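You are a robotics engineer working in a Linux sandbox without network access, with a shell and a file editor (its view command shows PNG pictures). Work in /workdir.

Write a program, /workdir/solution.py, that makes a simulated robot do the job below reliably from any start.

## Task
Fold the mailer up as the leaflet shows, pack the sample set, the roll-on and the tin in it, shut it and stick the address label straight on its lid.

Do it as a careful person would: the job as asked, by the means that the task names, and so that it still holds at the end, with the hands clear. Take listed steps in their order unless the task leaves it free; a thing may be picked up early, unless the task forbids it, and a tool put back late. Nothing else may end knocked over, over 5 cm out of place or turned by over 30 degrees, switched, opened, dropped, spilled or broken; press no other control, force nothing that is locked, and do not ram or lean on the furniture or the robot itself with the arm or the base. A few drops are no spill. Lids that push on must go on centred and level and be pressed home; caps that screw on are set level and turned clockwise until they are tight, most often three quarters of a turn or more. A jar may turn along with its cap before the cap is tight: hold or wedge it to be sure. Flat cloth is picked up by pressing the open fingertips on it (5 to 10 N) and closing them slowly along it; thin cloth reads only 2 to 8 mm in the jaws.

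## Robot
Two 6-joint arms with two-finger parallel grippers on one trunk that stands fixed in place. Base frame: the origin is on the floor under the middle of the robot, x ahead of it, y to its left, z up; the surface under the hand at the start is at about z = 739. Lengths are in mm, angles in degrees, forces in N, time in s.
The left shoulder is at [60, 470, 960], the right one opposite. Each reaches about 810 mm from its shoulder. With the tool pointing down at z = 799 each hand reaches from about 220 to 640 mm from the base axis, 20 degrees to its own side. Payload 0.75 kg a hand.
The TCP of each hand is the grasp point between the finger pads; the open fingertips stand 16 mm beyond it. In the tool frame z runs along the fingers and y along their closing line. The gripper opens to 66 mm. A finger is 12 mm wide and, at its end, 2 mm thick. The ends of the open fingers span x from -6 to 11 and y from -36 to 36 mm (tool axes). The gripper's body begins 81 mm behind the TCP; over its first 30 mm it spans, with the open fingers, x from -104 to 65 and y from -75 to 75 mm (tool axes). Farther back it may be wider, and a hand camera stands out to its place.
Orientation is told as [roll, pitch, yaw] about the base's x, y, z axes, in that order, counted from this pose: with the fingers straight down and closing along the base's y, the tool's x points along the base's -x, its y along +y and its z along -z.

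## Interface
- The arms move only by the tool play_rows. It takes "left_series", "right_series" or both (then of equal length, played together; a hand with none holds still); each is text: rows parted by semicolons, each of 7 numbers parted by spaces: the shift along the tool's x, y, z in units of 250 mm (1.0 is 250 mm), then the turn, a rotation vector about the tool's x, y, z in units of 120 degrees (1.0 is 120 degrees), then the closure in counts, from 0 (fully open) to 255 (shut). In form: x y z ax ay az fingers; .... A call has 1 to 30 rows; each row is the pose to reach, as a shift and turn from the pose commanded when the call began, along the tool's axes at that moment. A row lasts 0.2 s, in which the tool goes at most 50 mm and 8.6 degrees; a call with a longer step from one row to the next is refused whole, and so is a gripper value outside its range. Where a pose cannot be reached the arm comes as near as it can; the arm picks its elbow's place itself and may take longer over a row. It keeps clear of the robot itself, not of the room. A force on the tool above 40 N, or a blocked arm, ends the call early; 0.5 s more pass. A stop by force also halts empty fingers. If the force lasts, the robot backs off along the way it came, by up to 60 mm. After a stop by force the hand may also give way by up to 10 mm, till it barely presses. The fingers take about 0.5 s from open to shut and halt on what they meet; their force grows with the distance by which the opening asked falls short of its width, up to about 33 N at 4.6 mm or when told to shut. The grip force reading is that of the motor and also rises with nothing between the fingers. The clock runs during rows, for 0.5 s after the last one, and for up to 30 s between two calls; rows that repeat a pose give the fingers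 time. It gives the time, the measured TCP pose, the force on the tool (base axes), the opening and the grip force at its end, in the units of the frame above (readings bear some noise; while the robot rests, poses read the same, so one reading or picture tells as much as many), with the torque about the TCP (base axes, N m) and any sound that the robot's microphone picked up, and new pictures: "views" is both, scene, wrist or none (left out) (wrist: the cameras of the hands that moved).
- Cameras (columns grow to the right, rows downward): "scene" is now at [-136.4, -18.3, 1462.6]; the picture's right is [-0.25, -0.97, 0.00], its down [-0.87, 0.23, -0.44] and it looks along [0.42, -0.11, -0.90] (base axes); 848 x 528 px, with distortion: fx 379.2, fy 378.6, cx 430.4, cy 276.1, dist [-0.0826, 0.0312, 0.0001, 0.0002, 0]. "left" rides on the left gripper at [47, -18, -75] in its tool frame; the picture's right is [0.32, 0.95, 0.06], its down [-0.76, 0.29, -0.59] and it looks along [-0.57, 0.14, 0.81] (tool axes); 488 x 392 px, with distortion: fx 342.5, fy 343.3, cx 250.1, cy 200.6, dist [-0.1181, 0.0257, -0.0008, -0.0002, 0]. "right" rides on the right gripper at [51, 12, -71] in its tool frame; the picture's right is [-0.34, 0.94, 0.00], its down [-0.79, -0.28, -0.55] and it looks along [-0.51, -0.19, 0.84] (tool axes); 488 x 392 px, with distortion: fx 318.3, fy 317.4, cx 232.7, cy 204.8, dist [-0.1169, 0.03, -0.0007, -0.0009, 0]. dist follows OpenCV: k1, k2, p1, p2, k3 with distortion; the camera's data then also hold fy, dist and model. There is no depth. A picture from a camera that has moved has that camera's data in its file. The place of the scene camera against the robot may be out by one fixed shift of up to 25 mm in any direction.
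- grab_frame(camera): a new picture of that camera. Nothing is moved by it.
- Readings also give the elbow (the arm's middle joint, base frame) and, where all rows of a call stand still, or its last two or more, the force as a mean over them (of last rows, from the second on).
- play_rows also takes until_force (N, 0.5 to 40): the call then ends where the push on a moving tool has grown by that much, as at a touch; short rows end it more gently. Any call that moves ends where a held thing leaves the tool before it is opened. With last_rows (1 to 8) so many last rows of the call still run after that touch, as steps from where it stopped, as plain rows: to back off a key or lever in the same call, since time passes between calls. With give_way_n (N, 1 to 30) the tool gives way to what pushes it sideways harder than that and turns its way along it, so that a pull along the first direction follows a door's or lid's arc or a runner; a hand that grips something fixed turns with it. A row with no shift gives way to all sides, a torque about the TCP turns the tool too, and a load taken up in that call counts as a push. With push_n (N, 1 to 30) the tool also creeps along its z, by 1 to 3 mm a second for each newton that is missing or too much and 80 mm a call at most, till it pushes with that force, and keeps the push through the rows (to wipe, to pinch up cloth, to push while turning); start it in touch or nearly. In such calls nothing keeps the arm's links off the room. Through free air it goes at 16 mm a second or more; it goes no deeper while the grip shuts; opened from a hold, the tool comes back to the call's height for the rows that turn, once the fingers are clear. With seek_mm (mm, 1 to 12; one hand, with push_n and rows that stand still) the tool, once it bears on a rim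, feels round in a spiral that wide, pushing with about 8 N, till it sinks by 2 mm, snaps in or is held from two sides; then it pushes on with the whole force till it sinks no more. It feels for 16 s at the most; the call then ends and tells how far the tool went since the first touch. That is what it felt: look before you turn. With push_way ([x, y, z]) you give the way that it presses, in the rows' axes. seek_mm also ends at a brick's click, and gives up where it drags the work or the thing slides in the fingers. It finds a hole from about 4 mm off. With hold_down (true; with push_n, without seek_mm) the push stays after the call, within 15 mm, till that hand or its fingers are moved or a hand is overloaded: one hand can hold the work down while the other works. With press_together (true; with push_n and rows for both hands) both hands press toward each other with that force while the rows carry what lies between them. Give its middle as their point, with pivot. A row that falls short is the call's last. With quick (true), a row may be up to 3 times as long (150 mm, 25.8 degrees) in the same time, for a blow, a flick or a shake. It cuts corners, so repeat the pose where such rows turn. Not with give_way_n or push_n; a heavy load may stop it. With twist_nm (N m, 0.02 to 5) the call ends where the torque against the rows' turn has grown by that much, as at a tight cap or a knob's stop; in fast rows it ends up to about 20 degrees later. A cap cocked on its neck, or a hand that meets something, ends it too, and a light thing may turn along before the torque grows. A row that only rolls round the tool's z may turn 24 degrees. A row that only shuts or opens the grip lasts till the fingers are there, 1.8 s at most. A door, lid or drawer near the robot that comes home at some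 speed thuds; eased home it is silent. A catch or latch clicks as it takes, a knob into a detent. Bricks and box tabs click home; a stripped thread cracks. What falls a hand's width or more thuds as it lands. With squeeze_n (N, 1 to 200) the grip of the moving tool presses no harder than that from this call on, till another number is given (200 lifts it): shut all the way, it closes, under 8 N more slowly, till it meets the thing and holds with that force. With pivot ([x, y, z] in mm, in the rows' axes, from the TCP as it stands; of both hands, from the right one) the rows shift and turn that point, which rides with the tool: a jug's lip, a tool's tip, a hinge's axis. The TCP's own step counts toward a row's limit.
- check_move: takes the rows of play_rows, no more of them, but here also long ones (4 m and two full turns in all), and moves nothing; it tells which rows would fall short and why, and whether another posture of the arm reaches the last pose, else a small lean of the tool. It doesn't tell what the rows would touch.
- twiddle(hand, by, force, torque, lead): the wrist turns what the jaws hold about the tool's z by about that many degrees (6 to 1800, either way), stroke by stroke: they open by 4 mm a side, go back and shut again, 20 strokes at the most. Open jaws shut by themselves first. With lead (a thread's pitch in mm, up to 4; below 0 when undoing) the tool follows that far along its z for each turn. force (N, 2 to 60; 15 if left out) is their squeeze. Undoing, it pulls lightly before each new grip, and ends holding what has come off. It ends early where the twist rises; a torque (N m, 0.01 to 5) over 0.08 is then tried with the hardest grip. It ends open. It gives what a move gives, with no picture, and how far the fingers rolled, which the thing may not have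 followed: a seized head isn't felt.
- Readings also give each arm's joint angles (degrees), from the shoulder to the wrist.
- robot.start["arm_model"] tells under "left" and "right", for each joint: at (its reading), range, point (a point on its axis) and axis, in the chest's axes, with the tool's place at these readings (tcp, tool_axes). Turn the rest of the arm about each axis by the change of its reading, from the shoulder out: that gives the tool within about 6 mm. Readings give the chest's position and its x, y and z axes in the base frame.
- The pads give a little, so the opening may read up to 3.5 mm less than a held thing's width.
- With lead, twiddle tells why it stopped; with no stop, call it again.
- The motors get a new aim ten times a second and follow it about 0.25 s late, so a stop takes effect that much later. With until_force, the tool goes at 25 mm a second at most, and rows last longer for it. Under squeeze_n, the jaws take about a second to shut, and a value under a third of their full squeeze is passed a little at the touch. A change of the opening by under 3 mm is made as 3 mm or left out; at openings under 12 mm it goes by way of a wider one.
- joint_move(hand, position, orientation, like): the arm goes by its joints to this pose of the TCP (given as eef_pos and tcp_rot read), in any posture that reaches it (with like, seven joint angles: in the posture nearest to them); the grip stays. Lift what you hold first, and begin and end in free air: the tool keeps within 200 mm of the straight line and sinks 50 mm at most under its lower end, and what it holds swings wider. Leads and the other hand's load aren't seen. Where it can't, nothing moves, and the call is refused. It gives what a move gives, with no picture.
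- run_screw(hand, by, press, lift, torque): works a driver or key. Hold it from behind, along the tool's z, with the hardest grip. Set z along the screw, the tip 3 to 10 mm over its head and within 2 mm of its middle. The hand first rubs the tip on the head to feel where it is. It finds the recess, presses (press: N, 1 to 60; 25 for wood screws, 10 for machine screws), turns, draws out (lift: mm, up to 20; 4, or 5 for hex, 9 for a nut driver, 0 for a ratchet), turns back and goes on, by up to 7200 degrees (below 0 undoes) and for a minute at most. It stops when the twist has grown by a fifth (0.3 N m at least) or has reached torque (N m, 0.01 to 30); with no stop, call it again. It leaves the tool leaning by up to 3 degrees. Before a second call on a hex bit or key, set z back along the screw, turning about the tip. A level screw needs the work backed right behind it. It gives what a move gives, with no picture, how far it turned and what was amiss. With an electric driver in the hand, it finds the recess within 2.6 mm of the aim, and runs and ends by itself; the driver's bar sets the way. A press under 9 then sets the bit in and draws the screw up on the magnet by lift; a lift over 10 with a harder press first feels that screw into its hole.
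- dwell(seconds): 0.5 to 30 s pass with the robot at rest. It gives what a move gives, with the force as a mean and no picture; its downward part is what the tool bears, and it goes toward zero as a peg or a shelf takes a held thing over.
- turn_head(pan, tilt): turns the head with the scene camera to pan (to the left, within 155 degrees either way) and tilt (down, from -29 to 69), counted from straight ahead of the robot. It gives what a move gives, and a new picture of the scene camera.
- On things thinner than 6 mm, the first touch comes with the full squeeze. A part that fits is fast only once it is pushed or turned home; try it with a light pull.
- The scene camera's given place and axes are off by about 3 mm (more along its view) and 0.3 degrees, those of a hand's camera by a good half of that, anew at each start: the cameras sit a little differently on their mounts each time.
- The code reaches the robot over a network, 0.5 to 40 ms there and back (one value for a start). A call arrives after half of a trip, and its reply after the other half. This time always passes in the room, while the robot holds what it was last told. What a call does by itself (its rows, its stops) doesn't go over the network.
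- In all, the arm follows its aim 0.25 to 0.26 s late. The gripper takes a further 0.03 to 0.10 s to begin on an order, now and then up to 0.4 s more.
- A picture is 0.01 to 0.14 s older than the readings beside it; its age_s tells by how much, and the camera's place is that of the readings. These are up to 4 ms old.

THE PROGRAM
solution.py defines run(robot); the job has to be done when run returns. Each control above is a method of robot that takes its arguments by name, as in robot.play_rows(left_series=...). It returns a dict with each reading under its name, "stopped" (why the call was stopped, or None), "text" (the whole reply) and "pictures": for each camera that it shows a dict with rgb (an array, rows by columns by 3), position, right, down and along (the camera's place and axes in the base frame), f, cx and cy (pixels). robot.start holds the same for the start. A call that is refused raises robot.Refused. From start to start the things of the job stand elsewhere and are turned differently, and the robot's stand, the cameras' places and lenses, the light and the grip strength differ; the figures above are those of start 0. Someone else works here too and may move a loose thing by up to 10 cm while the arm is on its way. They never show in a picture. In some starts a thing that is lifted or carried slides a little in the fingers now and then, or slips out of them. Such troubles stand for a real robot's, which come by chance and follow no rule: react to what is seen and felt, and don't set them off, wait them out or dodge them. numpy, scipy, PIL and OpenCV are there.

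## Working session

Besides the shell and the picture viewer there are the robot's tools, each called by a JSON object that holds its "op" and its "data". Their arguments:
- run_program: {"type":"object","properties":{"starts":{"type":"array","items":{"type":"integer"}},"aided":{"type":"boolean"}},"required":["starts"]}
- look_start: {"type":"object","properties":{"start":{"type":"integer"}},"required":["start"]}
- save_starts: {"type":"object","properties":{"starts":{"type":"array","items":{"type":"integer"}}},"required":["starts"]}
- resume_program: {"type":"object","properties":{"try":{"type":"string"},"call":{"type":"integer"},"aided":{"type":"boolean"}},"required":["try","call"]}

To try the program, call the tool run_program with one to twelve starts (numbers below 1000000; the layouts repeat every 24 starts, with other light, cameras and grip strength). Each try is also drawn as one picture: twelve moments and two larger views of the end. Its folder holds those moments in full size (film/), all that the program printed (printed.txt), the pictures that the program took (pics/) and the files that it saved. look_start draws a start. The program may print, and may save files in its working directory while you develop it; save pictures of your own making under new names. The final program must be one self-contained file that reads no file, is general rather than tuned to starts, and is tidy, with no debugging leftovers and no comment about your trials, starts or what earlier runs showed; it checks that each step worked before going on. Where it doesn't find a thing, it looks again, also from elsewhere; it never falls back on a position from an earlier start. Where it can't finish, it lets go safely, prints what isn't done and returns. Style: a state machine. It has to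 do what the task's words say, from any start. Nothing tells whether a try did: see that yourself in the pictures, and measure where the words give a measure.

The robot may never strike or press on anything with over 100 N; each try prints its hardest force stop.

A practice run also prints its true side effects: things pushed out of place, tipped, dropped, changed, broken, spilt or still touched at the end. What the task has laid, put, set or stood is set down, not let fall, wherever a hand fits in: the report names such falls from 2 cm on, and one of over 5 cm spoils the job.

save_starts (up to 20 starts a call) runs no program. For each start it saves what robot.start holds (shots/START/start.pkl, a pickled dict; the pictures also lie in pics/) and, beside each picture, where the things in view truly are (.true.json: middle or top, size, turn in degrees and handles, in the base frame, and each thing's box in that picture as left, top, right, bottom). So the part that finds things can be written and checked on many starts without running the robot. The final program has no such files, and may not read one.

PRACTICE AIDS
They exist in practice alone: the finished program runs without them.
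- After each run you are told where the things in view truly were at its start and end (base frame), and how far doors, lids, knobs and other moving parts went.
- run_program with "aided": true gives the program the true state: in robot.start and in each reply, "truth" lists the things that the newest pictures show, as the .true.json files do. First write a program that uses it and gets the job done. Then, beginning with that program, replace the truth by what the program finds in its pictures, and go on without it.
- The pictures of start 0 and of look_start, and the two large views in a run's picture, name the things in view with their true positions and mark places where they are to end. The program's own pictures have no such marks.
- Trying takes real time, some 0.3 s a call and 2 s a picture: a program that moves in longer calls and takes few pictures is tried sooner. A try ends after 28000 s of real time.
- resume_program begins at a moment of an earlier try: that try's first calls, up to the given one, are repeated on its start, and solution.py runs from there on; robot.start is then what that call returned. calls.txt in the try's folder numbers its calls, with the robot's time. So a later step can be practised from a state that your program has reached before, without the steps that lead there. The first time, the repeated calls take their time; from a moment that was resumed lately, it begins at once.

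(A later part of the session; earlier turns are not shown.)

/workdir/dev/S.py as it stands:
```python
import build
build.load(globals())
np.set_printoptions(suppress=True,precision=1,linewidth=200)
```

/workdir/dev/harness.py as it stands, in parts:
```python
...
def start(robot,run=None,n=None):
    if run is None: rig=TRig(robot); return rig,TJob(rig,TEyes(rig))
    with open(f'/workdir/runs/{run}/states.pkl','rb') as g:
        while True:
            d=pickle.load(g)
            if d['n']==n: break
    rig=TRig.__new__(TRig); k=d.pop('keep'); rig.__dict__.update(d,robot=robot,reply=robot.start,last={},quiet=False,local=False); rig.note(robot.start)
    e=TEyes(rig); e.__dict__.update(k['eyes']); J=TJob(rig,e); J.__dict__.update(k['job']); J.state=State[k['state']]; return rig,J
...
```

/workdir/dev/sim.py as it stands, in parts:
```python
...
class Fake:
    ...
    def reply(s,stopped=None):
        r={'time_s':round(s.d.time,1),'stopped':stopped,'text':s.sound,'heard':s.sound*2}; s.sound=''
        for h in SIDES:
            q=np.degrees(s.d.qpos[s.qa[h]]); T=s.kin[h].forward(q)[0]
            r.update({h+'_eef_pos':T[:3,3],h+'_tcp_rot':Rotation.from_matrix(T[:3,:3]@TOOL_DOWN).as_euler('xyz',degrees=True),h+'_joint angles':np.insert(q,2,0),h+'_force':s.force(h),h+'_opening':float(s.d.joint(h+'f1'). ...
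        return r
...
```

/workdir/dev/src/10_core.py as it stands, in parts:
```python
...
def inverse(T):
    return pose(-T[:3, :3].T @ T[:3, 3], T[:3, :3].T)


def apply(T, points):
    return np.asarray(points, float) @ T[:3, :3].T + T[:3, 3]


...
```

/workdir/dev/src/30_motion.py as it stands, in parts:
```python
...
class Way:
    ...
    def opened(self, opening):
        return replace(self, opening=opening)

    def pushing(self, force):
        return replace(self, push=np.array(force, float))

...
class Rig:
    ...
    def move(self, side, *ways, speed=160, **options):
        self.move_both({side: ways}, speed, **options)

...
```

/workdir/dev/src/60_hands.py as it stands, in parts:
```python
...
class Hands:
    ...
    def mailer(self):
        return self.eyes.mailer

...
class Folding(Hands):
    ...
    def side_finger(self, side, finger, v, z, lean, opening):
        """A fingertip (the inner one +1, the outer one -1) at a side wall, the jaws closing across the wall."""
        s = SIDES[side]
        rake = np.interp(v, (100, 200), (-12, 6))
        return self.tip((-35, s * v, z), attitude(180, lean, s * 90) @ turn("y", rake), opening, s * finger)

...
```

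```bash
cd /workdir/runs && show(){ awk -v a=$2 -v b=$3 '{n=($1=="#"||$1=="##")?$2:$1; if(n+0>=a&&n+0<=b)print}' $1/out.txt | cut -c1-${4:-190}; }; cat > ../dev/show <<'EOF'
#!/bin/bash
awk -v a=$2 -v b=$3 '{n=($1=="#"||$1=="##")?$2:$1; if(n+0>0)m=n+0; if(m>=a&&m<=b)print}' /workdir/runs/$1/out.txt | cut -c1-${4:-190}
EOF
chmod +x ../dev/show; show 054_start7 291 318; echo; show 054_start9 381 400; show 054_start9 414 423; show 054_start9 454 464
```

```text
  291 474s raise_side:338  [R lag -2,0,-1 F 1,0,3 o66]
  292 477s raise_side:339 row:56 rwt:16 riw:67 rbe:86 [R lag 3,-3,0 F -5,-7,3 o66]
  293 479s raise_side:340 riw:31 [R lag 0,-1,3 F 0,0,-4 o66]
# 296 raise_side:341 (405 43 y1) row:56 riw:31 ERR -2,-1,0 
  297 484s roll_side:353 row:23 rwt:4 [R lag 0,-2,-2 F -4,-2,3 o0]
  298 490s roll_side:354 (405 44 y1) lbe:7 row:90 rwt:37 riw:129 rfe:90 rbe:90
  299 492s roll_side:354 rwt:52 riw:125 [R lag 4,0,-4 F -2,-3,4 o8]
# 300 roll_side:356 (405 44 y1) rwt:52 riw:125 ERR -1,-1,0 rwt+37 riw-35
  301 495s latch_side:365 rwt:38 riw:118 [R lag 2,-2,1 F -4,-7,4 o36]
  302 497s latch_side:366 (404 44 y0) lbe:8 rwt:57 riw:122 [R lag 0,-1,-3 F 8,11,-1 o8]
  303 498s latch_side:367 (404 42 y0 t3) low:3 rwt:55 [R lag 0,-2,-6 F 1,0,-8 o12]
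  304 500s latch_side:369 rwt:58 riw:121 [R lag 0,-2,-5 F 8,11,-2 o9]
  305 500s latch_side:371 (402 40 y0) low:0 lbe:7 rwt:60 riw:120 [R lag -3,-2,-11 F 0,1,13 o8]
  306 501s latch_side:371 riw:119 [R lag 0,0,-5 F 3,3,24 o9]
  307 503s latch_side:375 rwt:56 riw:120 [R lag 0,2,1 F 3,3,-5 o13]
  308 504s latch_side:369 (402 41 y0 t3) bw:91 low:2 lbe:8 rwt:59 riw:121 [R lag -2,-3,-7 F 5,8,-8 o8]
  309 505s latch_side:371 (403 40 y0) low:0 lbe:6 rwt:60 riw:120 [R lag 0,-2,-10 F 2,2,13 o8]
  310 506s latch_side:371 riw:119 [R lag 1,0,-1 F 4,5,31 o8]
  311 508s latch_side:375 (403 40 y1) bw:90 rwt:56 riw:120 [R lag 1,1,2 F 2,3,-3 o14]
  312 509s latch_side:369 (405 41 y1 t2) low:1 lbe:7 rwt:58 riw:121 [R lag 0,-3,-6 F 5,7,-7 o8]
  313 510s latch_side:371 (405 41 y1) rwt:59 riw:120 [R lag 0,-1,-7 F 1,2,17 o8]
  314 511s latch_side:371 rwt:60 [R lag 0,0,-2 F 5,6,29 o8]
  315 512s latch_side:375 rwt:56 [R lag -1,1,2 F -1,1,-4 o13]
  316 513s release:86 rwt:50 riw:116 [R lag 1,1,3 F 5,8,-2 o30]
  317 516s release:88 (405 40 y1) low:0 lbe:6 [R lag 0,0,1 F 5,3,0 o29]
# 318 roll_side:137 (405 40 y1)  ERR 0,0,0 ROLL_RIGHT_SIDE: the tabs have not clicked in

  381 578s raise_side:338  [R lag -1,-1,-1 F 1,0,2 o66]
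  382 581s raise_side:339 row:80 rwt:11 riw:15 rfe:88 [R lag 2,-2,0 F -4,-5,1 o66]
  383 583s raise_side:340 riw:11 [R lag 3,1,4 F -1,0,-2 o66]
# 386 raise_side:341 (406 42 y2) row:80 riw:11 ERR 0,-1,0 
  387 587s roll_side:353 row:35 rwt:6 [R lag 2,0,0 F -3,-1,3 o0]
  388 594s roll_side:354 (406 43 y2) row:90 rwt:93 riw:71 rfe:90 rbe:90
  389 596s roll_side:354 row:89 rwt:94 riw:69 rfe:89 [R lag 5,2,3 F -2,-4,9 o14]
# 390 roll_side:356 (406 43 y2) rwt:94 riw:69 ERR 1,-1,0 riw+21
  391 598s latch_side:365 fw:85 row:90 rwt:93 riw:62 rfe:90 [R lag 2,-1,3 F -5,-9,4 o38]
  392 600s latch_side:366 lbe:8 rwt:70 riw:110 [R lag 1,0,-1 F 8,8,-1 o8]
  393 601s latch_side:367 rwt:69 riw:109 [R lag 2,0,1 F 2,1,-5 o13]
  394 603s latch_side:369 (406 44 y2) rwt:70 riw:110 [R lag 2,1,2 F 8,9,0 o9]
  395 604s latch_side:371 fw:86 rwt:81 riw:100 {'heard': 'click, click'} [R lag 0,0,-3 F -2,0,20 o9]
  396 604s latch_side:371 fw:87 riw:99 [R lag 0,0,-5 F 4,7,22 o9]
  397 613s latch_side:373 fw:88
  398 614s release:86  [R lag 1,3,3 F -1,0,-3 o25]
  399 617s release:88 (406 43 y2) [R lag 0,-3,1 F 4,3,1 o25]
# 400 roll_side:137 (406 43 y2)  ERR 1,0,-1 
## 400 617s FOLD_LEFT_EARS 
  414 640s roll_in:286  [L lag -3,-3,-3 F 1,-1,2 o10]
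  415 645s roll_in:287 (380 -16 y-1) lbe:148 llw:-2 [L lag 4,7,-2 F -5,9,2 o21]
  416 654s roll_in:288 bw:89 llw:-1
  417 655s roll_in:289 llw:0 [L lag 1,3,-1 F 5,-2,-5 o57]
# 420 roll_in:289 (380 -16 y-1) lbe:148 ERR 1,-1,0 
  421 660s roll_in:289 lid:0 lbe:86 [L lag 0,0,0 F 4,-1,-2 o57]FOLD_LEFT_EARS: the left back ear stands at 15 degrees
  422 661s release:86  [L lag -1,1,-1 F 2,0,-2 o66]
  423 662s release:88  [L lag 0,0,1 F 0,-1,-4 o66]
## 423 662s FOLD_LEFT_EARS 
# 454 raise_side:337 (380 -15 y-1)  ERR 1,-1,-1 
  455 728s raise_side:338  [L lag -1,2,0 F 0,-1,2 o66]
  456 732s raise_side:339 lwt:14 liw:12 lfe:89 [L lag 0,1,-2 F -4,4,1 o66]
  457 734s raise_side:340 liw:8 lfe:86 [L lag 1,-1,2 F 0,0,-3 o66]
# 460 raise_side:341 (380 -15 y-1) low:0 liw:8 ERR 0,-1,-1 
  461 738s roll_side:353 low:36 lwt:9 [L lag -1,1,0 F -3,1,3 o0]
  462 744s roll_side:354 (382 -16 y-1) low:90 lwt:82 liw:-18 lfe:90 lbe:90 STOPPED stopped in row 28 (left hand): the force on the tool passed its limit at 40 N (the reading [L lag 0,0,0 F 1
  463 746s release:86 (383 -18 y-1) lwt:76 liw:-12 [L lag 1,2,-1 F 1,0,2 o32]
  464 748s release:88 lfe:86 lbe:88 [L lag -1,2,-6 F 4,-2,-2 o32]
## 464 748s ROLL_LEFT_SIDE 
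```

```bash
cd /workdir/dev; ./show 054_start2 80 92; ./show 054_start2 103 118; grep -v '^  [0-9]' ../runs/054_start9/out.txt | grep -v 'recover$' | head -62 | cut -c1-150
```

```text
## 80 108s LAY_OUT 
  81 115s come_over:94 (314 -144 y-15) samp(533,2,8 y-124 t0) roll(580,125,8 y-154 t0) tin(326,153,8 y53 t0) addr(486,-442,76 y-127 t0) q 44,-8,122,-9,38,14
  82 118s come_over:95  [L lag 1,2,0 F -8,5,0 o0]
  83 120s touch_down:98 roll(581,124,8 y-154 t0) [L lag 1,4,2 F -2,3,10 o0]
  84 121s touch_down:99 roll(580,125,12 y-154 t11) [L lag -1,3,0 F 7,-4,0 o0]
  85 122s drag:107 roll(570,136,16 y-153 t90) [L lag -6,8,-12 F 6,-4,-4 o0]
  86 126s draw_nearer:127  [L lag 2,-1,2 F 4,-2,0 o0]
# 087_scene roll-on 
  88 128s pictures:101  q 8,-13,122,-2,71,6
# 089_scene roll-on 
# 091_left roll-on 
  92 131s pictures:101  q 26,11,93,-2,76,24
  103 141s release:88  [R lag -1,0,1 F -4,-2,-2 o66]
## 103 141s LAY_OUT 
  104 145s come_over:94  q 44,-7,121,-10,38,15
  105 148s come_over:95  [L lag 0,0,0 F -8,5,0 o0]
  106 150s touch_down:98 roll(573,132,18 y-153 t73) [L lag 4,-7,14 F 5,-5,14 o0]
  107 151s touch_down:99 roll(554,163,16 y-136 t90) [L lag -6,5,-11 F 1,-1,-4 o0]
  108 153s drag:107 roll(546,168,16 y-142 t90) [L lag -7,4,-10 F 7,-4,-2 o0]
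  109 156s draw_nearer:127 roll(546,169,16 y-142 t90) [L lag 0,0,3 F 4,-4,0 o0]
# 110_scene roll-on 
  111 158s pictures:101  q 8,-13,122,-2,71,6
# 112_scene roll-on 
# 114_left roll-on (554 169 y37) ERR 7,0,-1
  115 162s come_over:94  q 36,9,98,10,76,68
  116 164s come_over:95  [L lag 0,4,-3 F -4,2,1 o66]
# 118_left roll-on 

## 0 0s MEASURE 
# sights left 11
# sights right 11
# gauge 2,-2
# 87 measure:63 (264 -54 y-36)  ERR 0,0,0 
## 87 127s SURVEY 
# 088_scene sample set (576 107 y55) ERR 2,-1,0
# 089_scene roll-on (452 181 y-39) ERR 3,-1,0
# 090_scene tin (263 181 y0) ERR 1,0,0
# 091_scene address label (542 -380 y10) ERR -3,-1,-1
## 92 127s LAY_OUT 
# 096_left roll-on (451 182 y-39) ERR 1,-1,0
# 105_left roll-on (511 243 y-55) ERR 3,-1,0
## 106 154s LAY_OUT 
# 110_left tin (263 182 y0) ERR 2,1,0
# 119_left tin (610 232 y0) ERR 2,-2,0
## 120 175s LAY_OUT 
# 127 slide_blank:125 (300 -63 y-3)  ERR 0,0,0 
## 127 191s LAY_OUT 
## 127 191s START_SIDE_WALLS 
# 132 crank:170 (300 -63 y-3)  ERR 0,0,0 
# 137 crank:170 (300 -63 y-3)  ERR 0,0,0 
# 145 crank:176 (302 -63 y-3) liw:-0 ERR 0,0,0 
# 150 crank:176 (302 -63 y-3) riw:-0 ERR 0,0,0 
## 155 221s START_SIDE_WALLS 
# 160 crank:170 (302 -63 y-3)  ERR 0,0,0 
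# 165 crank:170 (302 -63 y-3)  ERR 0,0,0 
# 173 crank:176 (303 -63 y-3) liw:1 ERR 0,0,0 
# 178 crank:176 (303 -63 y-3) riw:0 ERR 0,0,0 
## 183 251s START_SIDE_WALLS 
# 188 crank:170 (303 -63 y-3)  ERR 0,0,0 
# 193 crank:170 (303 -63 y-3)  ERR 0,0,0 
# 201 crank:176 (307 -113 y-1) lwt:7 liw:7 riw:8 ERR 0,50,-1 lwt-6 liw+126 riw-7
# 206 crank:176 (307 -113 y-1) riw:8 ERR 0,-1,0 
## 211 280s START_SIDE_WALLS 
# 216 crank:170 (307 -113 y-1)  ERR 0,0,0 
# 221 crank:170 (307 -113 y-1)  ERR 0,0,0 
# 229 crank:176 (307 -113 y0) liw:7 ERR 0,0,0 
# 234 crank:176 (307 -113 y0) riw:10 ERR -1,-1,0 
## 235 306s START_BACK_WALL 
# 243 crank:170 (307 -113 y0)  ERR -1,0,0 
# 251 crank:176 (307 -114 y0) lbe:23 ERR -1,0,-1 
# 262 lift_back_wall:193 (307 -114 y0)  ERR -1,0,-1 
# 271 lift_back_wall:199 (306 -114 y0) bw:38 lbe:28 ERR 0,0,-1 
## 272 370s MOVE_UP 
# 281 slide_blank:125 (382 24 y2)  ERR 1,-1,-1 MOVE_UP: the blank has not followed the fingers
## 285 394s MOVE_UP 
# 292 slide_blank:125 (396 39 y0)  ERR 0,-1,-1 
## 292 404s START_FRONT_WALL 
# 297 lift_front_wall:213 (396 39 y0) bw:33 ERR 0,-1,-1 
# 302 lift_front_wall:214 (396 39 y0) bw:33 ERR 0,-1,-1 
# 312 lift_front_wall:224 (398 37 y-1) fw:32 ERR 1,-1,0 
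## 313 439s FOLD_FRONT_WALL 
# 323 fold_front_wall:240 (399 37 y-1)  ERR 1,0,0 
# 330 fold_front_wall:245 (403 39 y1) fw:86 lfe:-9 rfe:-9 ERR 2,-1,-1 
## 331 478s FOLD_RIGHT_EARS 
# 341 hold_back_wall:260 (403 39 y1)  ERR 1,-1,-1 
# 349 slide_held:134 (400 40 y1) lbe:7 ERR 1,-1,0 lbe-7
# 354 roll_in:285 (400 40 y1) rbe:0 ERR 1,-1,0 
# 361 roll_in:289 (404 43 y1) rbe:84 ERR 0,-1,0 
# 367 twist:308 (404 43 y1) rfe:-9 ERR 0,-1,0 
```

```bash
cd /workdir/runs; grep -l click 0[34]*/out.txt; for r in 044 046; do echo == $r; grep -v '^$' ${r}_start0/out.txt | grep -i 'wt:\|click' | cut -c1-170 | head -32; done; grep -n "def roll_side" -A42 ../dev/old_hands7.py
```

```text
037_start0/out.txt
041_start0/out.txt
046_start0/out.txt
== 044
276 443s <module>:7 (400 -33 0 y-1.0 t0) fw:88 bw:86 lid:-1 low:90 lwt:84 liw:96 lfe:90 lbe:90 llw:-4 row:88 rwt:64 riw:92 rfe:90 rbe:90 rlw:1 [R lag 7,3,2 F -5,-5,3 o36]
278 446s <module>:8 (399 -35 3 y0.0 t2) bw:87 row:90 rwt:72 riw:108 (left tool) [R lag 6,0,0 F 1,2,-1 o8] -> 90 72 108 tip -27,-94,15
280 447s <module>:9 (395 -39 1 y0.0 t1) fw:87 rwt:71 riw:109 [R lag 1,-3,2 F -4,-4,2 o9] -> 90 71 109 tip -32,-98,17
300 464s <module>:16 lid:-1 rwt:69 [R lag -1,-1,0 F 4,5,-3 o24] -> 90 69 109
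== 046
282 452s prepare:52 (394 -39 1 y0.0 t1) fw:87 bw:87 lid:-1 low:90 lwt:84 liw:96 lfe:90 lbe:90 llw:-4 row:90 rwt:71 riw:109 rfe:90 rbe:90 rlw:1 q 41,8,99,-1,73,-140
286 458s <module>:8 llw:-1 rwt:69 riw:110 [R lag -3,0,-2 F 2,3,-5 o11] -> 90 69 110 tip -37,-95,28
288 459s <module>:9 rwt:70 [R lag 0,0,0 F 8,6,0 o8] -> 90 70 110 tip -37,-95,28
290 460s <module>:10 fw:89 bw:89 rwt:81 riw:100 {'heard': 'click, click'} [R lag 0,0,-7 F 5,6,22 o9] -> 90 81 100 tip -37,-95,21
294 463s <module>:11 rwt:78 riw:101 [R lag 0,0,-1 F 0,0,-4 o10] -> 90 78 101 tip -33,-95,54
296 463s <module>:12 rwt:79 riw:102 [R lag 0,0,0 F -5,-4,0 o9] -> 90 79 102 tip -33,-95,55
302 466s <module>:14 rwt:78 riw:101 [R lag 0,1,2 F 1,0,-2 o24] -> 90 78 101
225:    def roll_side(self, side, press=18, steep=69):
226-        def riding(lean, force):
227-            depth = np.interp(lean, (0, steep), (20, 9))
228-            way = self.side_finger(side, 1, 90.5 - depth * sin(lean), 74 - depth * cos(lean), lean, (9.3 + depth * sin(lean)) / cos(lean))
229-            return way.pushing(self.mailer.place[:3, :3] @ (0, -SIDES[side] * 0.12 * force * sin(lean), -force))
230-
231-        up = [self.side_finger(side, 1, *key) for key in
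232-              ((222, 34, 42, 0), (180, 36, 42, 0), (163, 62, 50, 15), (135, 83, 60, 35), (100, 92, 68, 55), (83, 90, steep, 58))]
233-        over = [riding(steep, 0), *[riding(lean, np.interp(lean, (0, 50), (8, press))) for lean in steps(steep, 0, 9)]]
234-        self.rig.move(side, up[0].raised(110), up[0])
235-        self.rig.move(side, *up, *over, over[-1].opened(0), speed=70)
236-        self.rig.wait(1)
237-        self.eyes.observe()
238-
239-    def side_finger(self, side, finger, v, z, lean, opening):
240-        """A fingertip (the inner one +1, the outer one -1) at a side wall, the jaws closing across the wall."""
241-        s = SIDES[side]
242-        rake = np.interp(v, (90, 200), (-12, 6))
243-        return self.tip((-35, s * v, z), attitude(180, lean, s * 90) @ turn("y", rake), opening, s * finger)
244-
245-    def start_side_walls(self):
246-        fingers = {side: self.flap_finger(side + " inner wall", 0, 0) for side in SIDES}
247-        for side, finger in fingers.items():
248-            self.prepare(side, finger(0, 7, 12))
249-        self.crank(fingers, 64, 8)
250-        self.rig.move_both({side: [arm.aim.raised(80), self.station(side, arm.aim)] for side, arm in self.arms.items()})
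251-
252-    def start_back_ear(self):
253-        self.hold_down("right", (48, -20), attitude(-90), 26)
254-        self.eyes.observe()
255-        finger = self.flap_finger("left back ear", 76, 0)
256-        self.prepare("left", finger(0, 7, 12))
257-        self.crank({"left": finger}, 50)
258-        self.leave("left", self.arms["left"].aim.raised(80))
259-        self.let_up("right")
260-
261-    def twist_ear(self, side, far=156):
262-        """Takes a front ear from above and turns it in."""
263-        s, name = SIDES[side], side + " front ear"
264-        wall, rest = self.mailer.folds["front wall"], self.mailer.folds[name]
265-
266-        def grip(fold, opening=0.0):
267-            mailer = self.mailer.folded({"front wall": np.interp(fold, (rest, rest + 30), (wall, min(wall, 88))), name: fold})
```

```bash
cd /workdir/dev && cat sim.py | cut -c1-260
```

```text
# my own rough physics stand-in, for designing motions (development only)
from S import *
import mujoco, pickle, copy
from scipy.spatial import ConvexHull
ST=pickle.load(open('/workdir/shots/0/start.pkl','rb')); TZ=739.0
def boxv(x0,x1,y0,y1,z0,z1): return [(x,y,z) for x in (x0,x1) for y in (y0,y1) for z in (z0,z1)]
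FING=[(x,y,16) for x in (-6,6) for y in (0,2)]+[(-14,0,-12),(13,0,-12)]+[(-29,y,-50) for y in (5,21)]+[(24,y,-48) for y in (5,25)]+[(x,y,-75) for x in (-20,15) for y in (6,25)]
def hand(s): return {'rail':boxv(-22,17,-75,75,-97,-73),'rail2':boxv(-36,0,-50,50,-97,-85),'motor':boxv(-40,10,-22,22,-135,-97),'d405':boxv(-117,-40,-23,23,-135,-95),'cam':boxv(38,68,-s*13-15,-s*13+15,-95,-70),'wrist':boxv(-30,30,-30,30,-220,-135)}
def S_(v): return ' '.join('%.6f'%x for x in np.ravel(v))
def quat(R): return S_(Rotation.from_matrix(R).as_quat()[[3,0,1,2]])
def short(n): return ''.join(w[0] for w in n.split()) if ' ' in n else n
class Fake:
    class Refused(Exception): pass
    def __init__(s,place=(315,-80,0),folds={},spring=1.0,kc=2.4e-5,mu=.5,mut=.5,muf=1.0,items=(),feeder=(440,-350,0),neg=-1,err=0,seed=0,hard=.1,top=1.3):
        s.hard=hard; s.Y=17*spring
        s.kin={h:Kinematics(ST,h) for h in SIDES}; s.arm={h:Arm(ST,h) for h in SIDES}; s.spring=spring; s.G={}; meshes=[]; acts=[]; rng=np.random.default_rng(seed)
        def geom(name,v,col,extra=''):
            v=np.array(v,float); s.G[name]=(v,col); meshes.append(f'<mesh name="{name}" vertex="{S_(v/1000)}"/>')
            return f'<geom name="{name}" type="mesh" mesh="{name}" {extra}/>'
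        w=f'<geom name="table" type="plane" size="2 2 .1" friction="{mut}" contype="1" conaffinity="0"/>'
        w+=geom('deck',boxv(-100,183,-400,400,20,94),(70,70,70),'contype="1" conaffinity="0"')+geom('leaflet',[(645+z*.4+d,y,z) for z in (0,250) for y in (-300,150) for d in (0,5)],(200,220,230),'contype="1" conaffinity="0"')
        w+=geom('feeder',apply(pose((*feeder[:2],0),turn('z',feeder[2])),boxv(-58,58,-55,55,0,73)),(50,50,50),'contype="1" conaffinity="0"')
        for h,k in s.kin.items():
            bit=2 if h=='left' else 4; ct=f'contype="{bit}" conaffinity="{15-bit}" mass="0.01" friction="{muf} .005" condim="4"'; b=''
            e=rng.normal(0,err,3)*(1,1,.6)
            for j in range(6):
                kp=57.3/Arm.GIVE[j]
                b+=f'<body name="{h}{j}" gravcomp="1" pos="{S_((vec(0,0,-TZ)+e)/1000*(j==0))}"><inertial pos="{S_(k.points[j]/1000)}" mass=".05" diaginertia="1e-4 1e-4 1e-4"/><joint name="{h}{j}" pos="{S_(k.points[j]/1000)}" axis="{S_(k.axes[j])}" ref="{k.at[j
                acts.append(f'<position name="{h}{j}" joint="{h}{j}" kp="{kp}"/>')
                if j==2:
                    d=unit(k.points[4]-k.points[2]); n=np.cross(d,k.axes[2]); b+=geom(h[0].upper()+'.fore',[p+a*22*k.axes[2]+c*22*n for p in (k.points[2],k.points[4]) for a in (1,-1) for c in (1,-1)],(90,90,90),ct)
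            b+=f'<body name="{h}tool" gravcomp="1" pos="{S_(k.tool[:3,3]/1000)}" quat="{quat(k.tool[:3,:3])}">'
            for n,v in hand(SIDES[h]).items(): b+=geom(h[0].upper()+'.'+n,v,(130,100,80) if h=='left' else (80,120,90),ct)
            for f in (1,-1):
                b+=f'<body gravcomp="1"><joint name="{h}f{f}" type="slide" axis="0 {f} 0" damping="300" armature="1" range="0 .033" solreflimit=".003 1"/>'+geom(h[0].upper()+'.f'+'+-'[f<0],np.array(FING)*(1,f,1),(170,130,100) if h=='left' else (100,160,110),ct
                acts.append(f'<position name="{h}f{f}" joint="{h}f{f}" kp="14300" forcerange="-33 33"/>')
            w+=b+'</body>'*7
        def body(n):
            p=PANELS[n]; o=p.outline.copy()
            if 'inner' in n: o[:,1]=np.clip(o[:,1],-244.8,244.8)
            if p.parent:
                d=(o-p.hinge[:2])@p.outward[:2]; o+=np.outer(np.maximum(0,1.5-d),p.outward[:2])
            for c,pc in PANELS.items():
                if pc.parent==n: d=(o-pc.hinge[:2])@pc.outward[:2]; o-=np.outer(np.maximum(0,d+(1.5 if 'wall top' in n else 0)),pc.outward[:2])
            a=cv2.contourArea(p.outline.astype(np.float32)); t=np.cross(p.outward,(0,0,1)); L=np.ptp(p.outline@t[:2])*(top if 'wall top' in n else 1)
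            j=f'<joint name="{n}" pos="{S_(p.hinge/1000)}" axis="{S_(t)}" stiffness="{kc*L*57.3}" damping="{kc*L*57.3*.04}" armature="2e-5" range="{neg} 178" solreflimit=".01 1"/>' if p.parent else '<freejoint name="floor"/>'
            return f'<body name="{n}">'+j+geom(short(n),[(x,y,z) for x,y in o for z in (0,3)],(170,150,240),f'contype="8" conaffinity="15" mass="{a*4.5e-7}" friction="{mu}"')+''.join(body(c) for c,pc in PANELS.items() if pc.parent==n)+'</body>'
        w+=body('floor')
        for n,(x,y,a),(l,b,hh) in items:
            v=boxv(-l/2,l/2,-b/2,b/2,0,hh) if l!=b else [(l/2*cos(t),l/2*sin(t),z) for t in range(0,360,15) for z in (0,hh)]
            w+=f'<body name="{n}" pos="{x/1000} {y/1000} .0031" euler="0 0 {a}"><freejoint/>'+geom(n,v,(90,200,200),'contype="8" conaffinity="15" mass=".04" friction=".5" solref=".006 1"').replace(f'type="mesh" mesh="{n}"',f'type="box" size="{l/2000} {b/2000} 
        eq=''.join(f'<joint joint1="{h}f1" joint2="{h}f-1" solref=".004 1"/>' for h in SIDES)+''.join(f'<joint name="{h}{n}" joint1="{h} {n}" polycoef="1.5708 0 0 0 0" active="false" solref=".004 1" solimp=".99 .999 .001"/>' for h in SIDES for n in ('outer wal
        s.m=m=mujoco.MjModel.from_xml_string(f'<mujoco><option timestep=".001" integrator="implicitfast" cone="elliptic" impratio="10" noslip_iterations="2"/><default><geom solref=".003 1" solimp=".98 .995 .001"/></default><asset>{"".join(meshes)}</asset><worl
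        s.d=d=mujoco.MjData(m); s.N=[n for n in PANELS if n!='floor']; s.ja=np.array([m.joint(n).qposadr[0] for n in s.N])
        d.joint('floor').qpos=[place[0]/1000,place[1]/1000,0,cos(place[2]/2),0,0,sin(place[2]/2)]
        s.rest=np.array([folds.get(n,0.) for n in s.N],float); d.qpos[s.ja]=np.radians(s.rest)
        s.qa={h:np.array([m.joint(f'{h}{j}').qposadr[0] for j in range(6)]) for h in SIDES}; s.qc={}; s.op={h:66. for h in SIDES}; s.cmd={}
        for h in SIDES: s.qc[h]=vec(40,5,95,0,80,40); d.qpos[s.qa[h]]=np.radians(s.qc[h]); d.joint(h+'f1').qpos=d.joint(h+'f-1').qpos=.033; s.cmd[h]=s.kin[h].forward(s.qc[h])[0]
        s.touch={}; s.film=[]; s.sound=''; s.qlog={h:[] for h in SIDES}; s.run({},.5); s.start={**{k:ST[k] for k in ('arm_model','chest position','chest axes','pictures')},**s.reply()}
    def run(s,goal,T):
        m,d=s.m,s.d; n=max(1,round(T/.02)); q0=dict(s.qc); lead={}
        for h in SIDES:
            lead[h],fr=s.arm[h].lead(goal.get(h,s.qc[h]),np.zeros(3)); m.dof_frictionloss[s.qa[h]]=fr/Arm.GIVE*.9; s.qlog[h].append(s.qc[h])
        for i in range(n):
            for k,h in enumerate(SIDES):
                if h in goal: s.qc[h]=q0[h]+(goal[h]-q0[h])*(i+1)/n
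                d.ctrl[k*8:k*8+6]=np.radians(s.qc[h]-lead[h]); d.ctrl[k*8+6:k*8+8]=s.op[h]/2000 if s.op[h]>0 else -.003
            A=np.degrees(d.qpos[s.ja]); e=A-s.rest; sg=np.sign(e); back=np.maximum(s.rest*sg,0)
            s.rest+=sg*np.maximum(0,abs(e)-s.spring*(15+.6*back))*.2; e=A-s.rest
            s.rest+=sg*np.maximum(0,abs(e)-s.spring*(17+.47*back))*.02/4; e=A-s.rest
            m.qpos_spring[s.ja]=np.radians(A-np.clip(e,-s.Y,s.Y)*(1-s.hard)-e*s.hard)
            M=Mailer(np.eye(4),dict(zip(s.N,A)))
            for h,sg in SIDES.items():
                if M.folds[h+' inner wall']>60 and not d.eq_active[m.equality(h+'wall top').id] and np.linalg.norm(apply(M.frame(h+' inner wall'),(0,sg*246,1.5))-(0,sg*91.5,2.5))<2.5:
                    for n_ in ('outer wall','wall top','inner wall'): d.eq_active[m.equality(h+n_).id]=1
                    s.sound='click'
            mujoco.mj_step(m,d,20); f=np.zeros(6); now={}
            for ci in range(d.ncon):
                c=d.contact[ci]; a,b=sorted((m.geom(c.geom1).name,m.geom(c.geom2).name))
                if '.' in a or {a,b}&{'deck','leaflet','feeder'}: mujoco.mj_contactForce(m,d,ci,f); now[a+':'+b]=now.get(a+':'+b,0)+f[0]
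            for k,v in now.items(): s.touch[k]=max(s.touch.get(k,0),v)
            if i%10==9: s.film.append((d.time,d.qpos.copy()))
    def force(s,h):
        F=np.zeros(3); f=np.zeros(6)
        for ci in range(s.d.ncon):
            c=s.d.contact[ci]
            for g,sg in ((c.geom1,-1),(c.geom2,1)):
                if s.m.geom(g).name.startswith(h[0].upper()+'.'): mujoco.mj_contactForce(s.m,s.d,ci,f); F+=sg*f[:3]@c.frame.reshape(3,3)
        return F
    def mailer(s):
        q=s.d.joint('floor').qpos; return Mailer(pose(q[:3]*1000,Rotation.from_quat(q[[4,5,6,3]]).as_matrix()),{'floor':0,**dict(zip(s.N,np.degrees(s.d.qpos[s.ja])))})
    def reply(s,stopped=None):
        r={'time_s':round(s.d.time,1),'stopped':stopped,'text':s.sound,'heard':s.sound*2}; s.sound=''
        for h in SIDES:
            q=np.degrees(s.d.qpos[s.qa[h]]); T=s.kin[h].forward(q)[0]
            r.update({h+'_eef_pos':T[:3,3],h+'_tcp_rot':Rotation.from_matrix(T[:3,:3]@TOOL_DOWN).as_euler('xyz',degrees=True),h+'_joint angles':np.insert(q,2,0),h+'_force':s.force(h),h+'_opening':float(s.d.joint(h+'f1').qpos[0]+s.d.joint(h+'f-1').qpos[0])*1000
        return r
    def play_rows(s,squeeze_n=None,**kw):
        rows={h:np.array([r.split() for r in kw[h+'_series'].split(';')],float) for h in SIDES if h+'_series' in kw}; c0=dict(s.cmd)
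        for h in rows:
            if squeeze_n: k=8*(h=='right')+6; s.m.actuator_forcerange[k:k+2,0]=-min(33,squeeze_n)
        for i in range(len(next(iter(rows.values())))):
            g={}; T=.2
            for h,r in rows.items():
                c=c0[h]@pose(r[i,:3]*250,from_rotvec(r[i,3:6]*120)); dd,da=gap(c,s.cmd[h]); assert dd<50.1 and da<8.61,(dd,da); s.cmd[h]=c
                g[h]=s.kin[h].solve(c,s.qc[h])[0]; op=66*(1-r[i,6]/255); T=max(T,abs(g[h]-s.qc[h]).max()/90,abs(op-s.op[h])/110*(dd<.1)); s.op[h]=op
            s.run(g,T)
            if any(np.linalg.norm(s.force(h))>48 for h in rows):
                for h in rows: s.qc[h]=np.degrees(s.d.qpos[s.qa[h]]); s.cmd[h]=s.kin[h].forward(s.qc[h])[0]
                return s.reply('force')
        s.run({},.5); return s.reply()
    def joint_move(s,hand,position,orientation,like):
        c=pose(position,Rotation.from_euler('xyz',orientation,degrees=True).as_matrix()@TOOL_DOWN); q=s.kin[hand].solve(c,np.delete(like,2))[0]; s.cmd[hand]=c
        s.run({hand:q},max(.4,abs(q-s.qc[hand]).max()/60)); s.run({},.5); return s.reply()
    def dwell(s,seconds): s.run({},seconds); return s.reply()
    def turn_head(s,**k): return s.reply()
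    def draw(s,qpos,az=180,el=35,size=(400,300),scale=.7,centre=None):
        d=mujoco.MjData(s.m); d.qpos[:]=qpos; mujoco.mj_kinematics(s.m,d); W,H=size
        c=d.body('floor').xpos*1000+(0,0,70) if centre is None else d.body('floor').xpos*1000+centre; f=-vec(cos(az)*cos(el),sin(az)*cos(el),sin(el)); r=vec(-sin(az),cos(az),0); V=np.array([r,np.cross(f,r),f])
        im=np.full((H,W,3),235,np.uint8); zb=np.full((H,W),1e9); ids=np.zeros((H,W),np.int32); yy,xx=np.mgrid[:H,:W]
        for gi,(n,(v,col)) in enumerate(s.G.items()):
            if n in('deck','leaflet') and el<60 and abs(f[0])>.5 and (f[0]>0)==(n=='deck'): continue
            b=d.body(s.m.geom(n).bodyid[0]); p=((v@b.xmat.reshape(3,3).T+b.xpos*1000)-c)@V.T*scale+(W/2,H/2,0); hull=ConvexHull(p)
            for t,e in zip(hull.simplices,hull.equations):
                if e[2]>-.02: continue
                x0,y0=np.maximum(np.floor(p[t,:2].min(0)).astype(int),0); x1,y1=np.minimum(np.ceil(p[t,:2].max(0)).astype(int)+1,(W,H))
                if x1<=x0 or y1<=y0: continue
                M=np.zeros((y1-y0,x1-x0),np.uint8); cv2.fillConvexPoly(M,((p[t,:2]-(x0,y0))*16).astype(np.int32),1,shift=4); sl=np.s_[y0:y1,x0:x1]
                z=np.clip(-(e[0]*xx[sl]+e[1]*yy[sl]+e[3])/e[2],p[t,2].min(),p[t,2].max()); k=(M>0)&(z<zb[sl]); zb[sl][k]=z[k]; im[sl][k]=np.array(col)*(.65+.35*abs(e[:3]@unit((.4,.6,.7)))); ids[sl][k]=gi+1
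        im[(ids!=np.roll(ids,1,0))|(ids!=np.roll(ids,1,1))]//=2
        return im
    def sheet(s,times,views=((180,35),),cols=4,**kw):
        ims=[]
        for t in times:
            tt,q=min(s.film,key=lambda f:abs(f[0]-t))
            for az,el in views: im=s.draw(q,az,el,**kw); cv2.putText(im,'%.1f'%tt,(3,14),0,.5,(0,0,0)); im[0]=im[:,0]=0; ims.append(im)
        while len(ims)%cols: ims.append(ims[0]*0)
        cv2.imwrite('/workdir/pics/m.png',np.vstack([np.hstack(ims[i:i+cols]) for i in range(0,len(ims),cols)]))
def show(M):
    P=M.place; return '(%.0f %.0f %.0f y%.1f t%.0f) '%(*P[:3,3],heading(P[:3,0]),np.degrees(np.arccos(min(1,P[2,2]))))+' '.join('%s:%.0f'%(short(n),a) for n,a in M.folds.items() if abs(a)>1.5)
```

```bash
cd /workdir/dev && cat > exp.py <<'EOF'
rig,J=start(robot,'054_start7',302); H=J.folding; side='right'; arm=rig.arms[side]
clamp=lambda z,o:H.side_finger(side,-1,99.8,z,0,o)
Z=lambda:print(' tip',iv(apply(inverse(H.mailer.place)@arm.pose,(0,0,16))),end='')
rig.move(side,clamp(16,9).opened(17),clamp(52,9).opened(17),speed=40); Z()
rig.move(side,clamp(52,9).opened(0),squeeze_n=20); Z()
w=Way(arm.pose).pushing((0,0,-28)); rig.move(side,w,speed=40); Z()
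for q in (14,11,9,7,5,3):
    rig.move(side,w,w,squeeze_n=q); Z(); print(' sq',q,rig.reply['right_gripper_force'],end='')
EOF
```

```text
(no output)
```

{"op": "resume_program", "data": {"try": "054_start7", "call": 302, "aided": true}}

```text
start 7: the simulator could not run this start; take another
```

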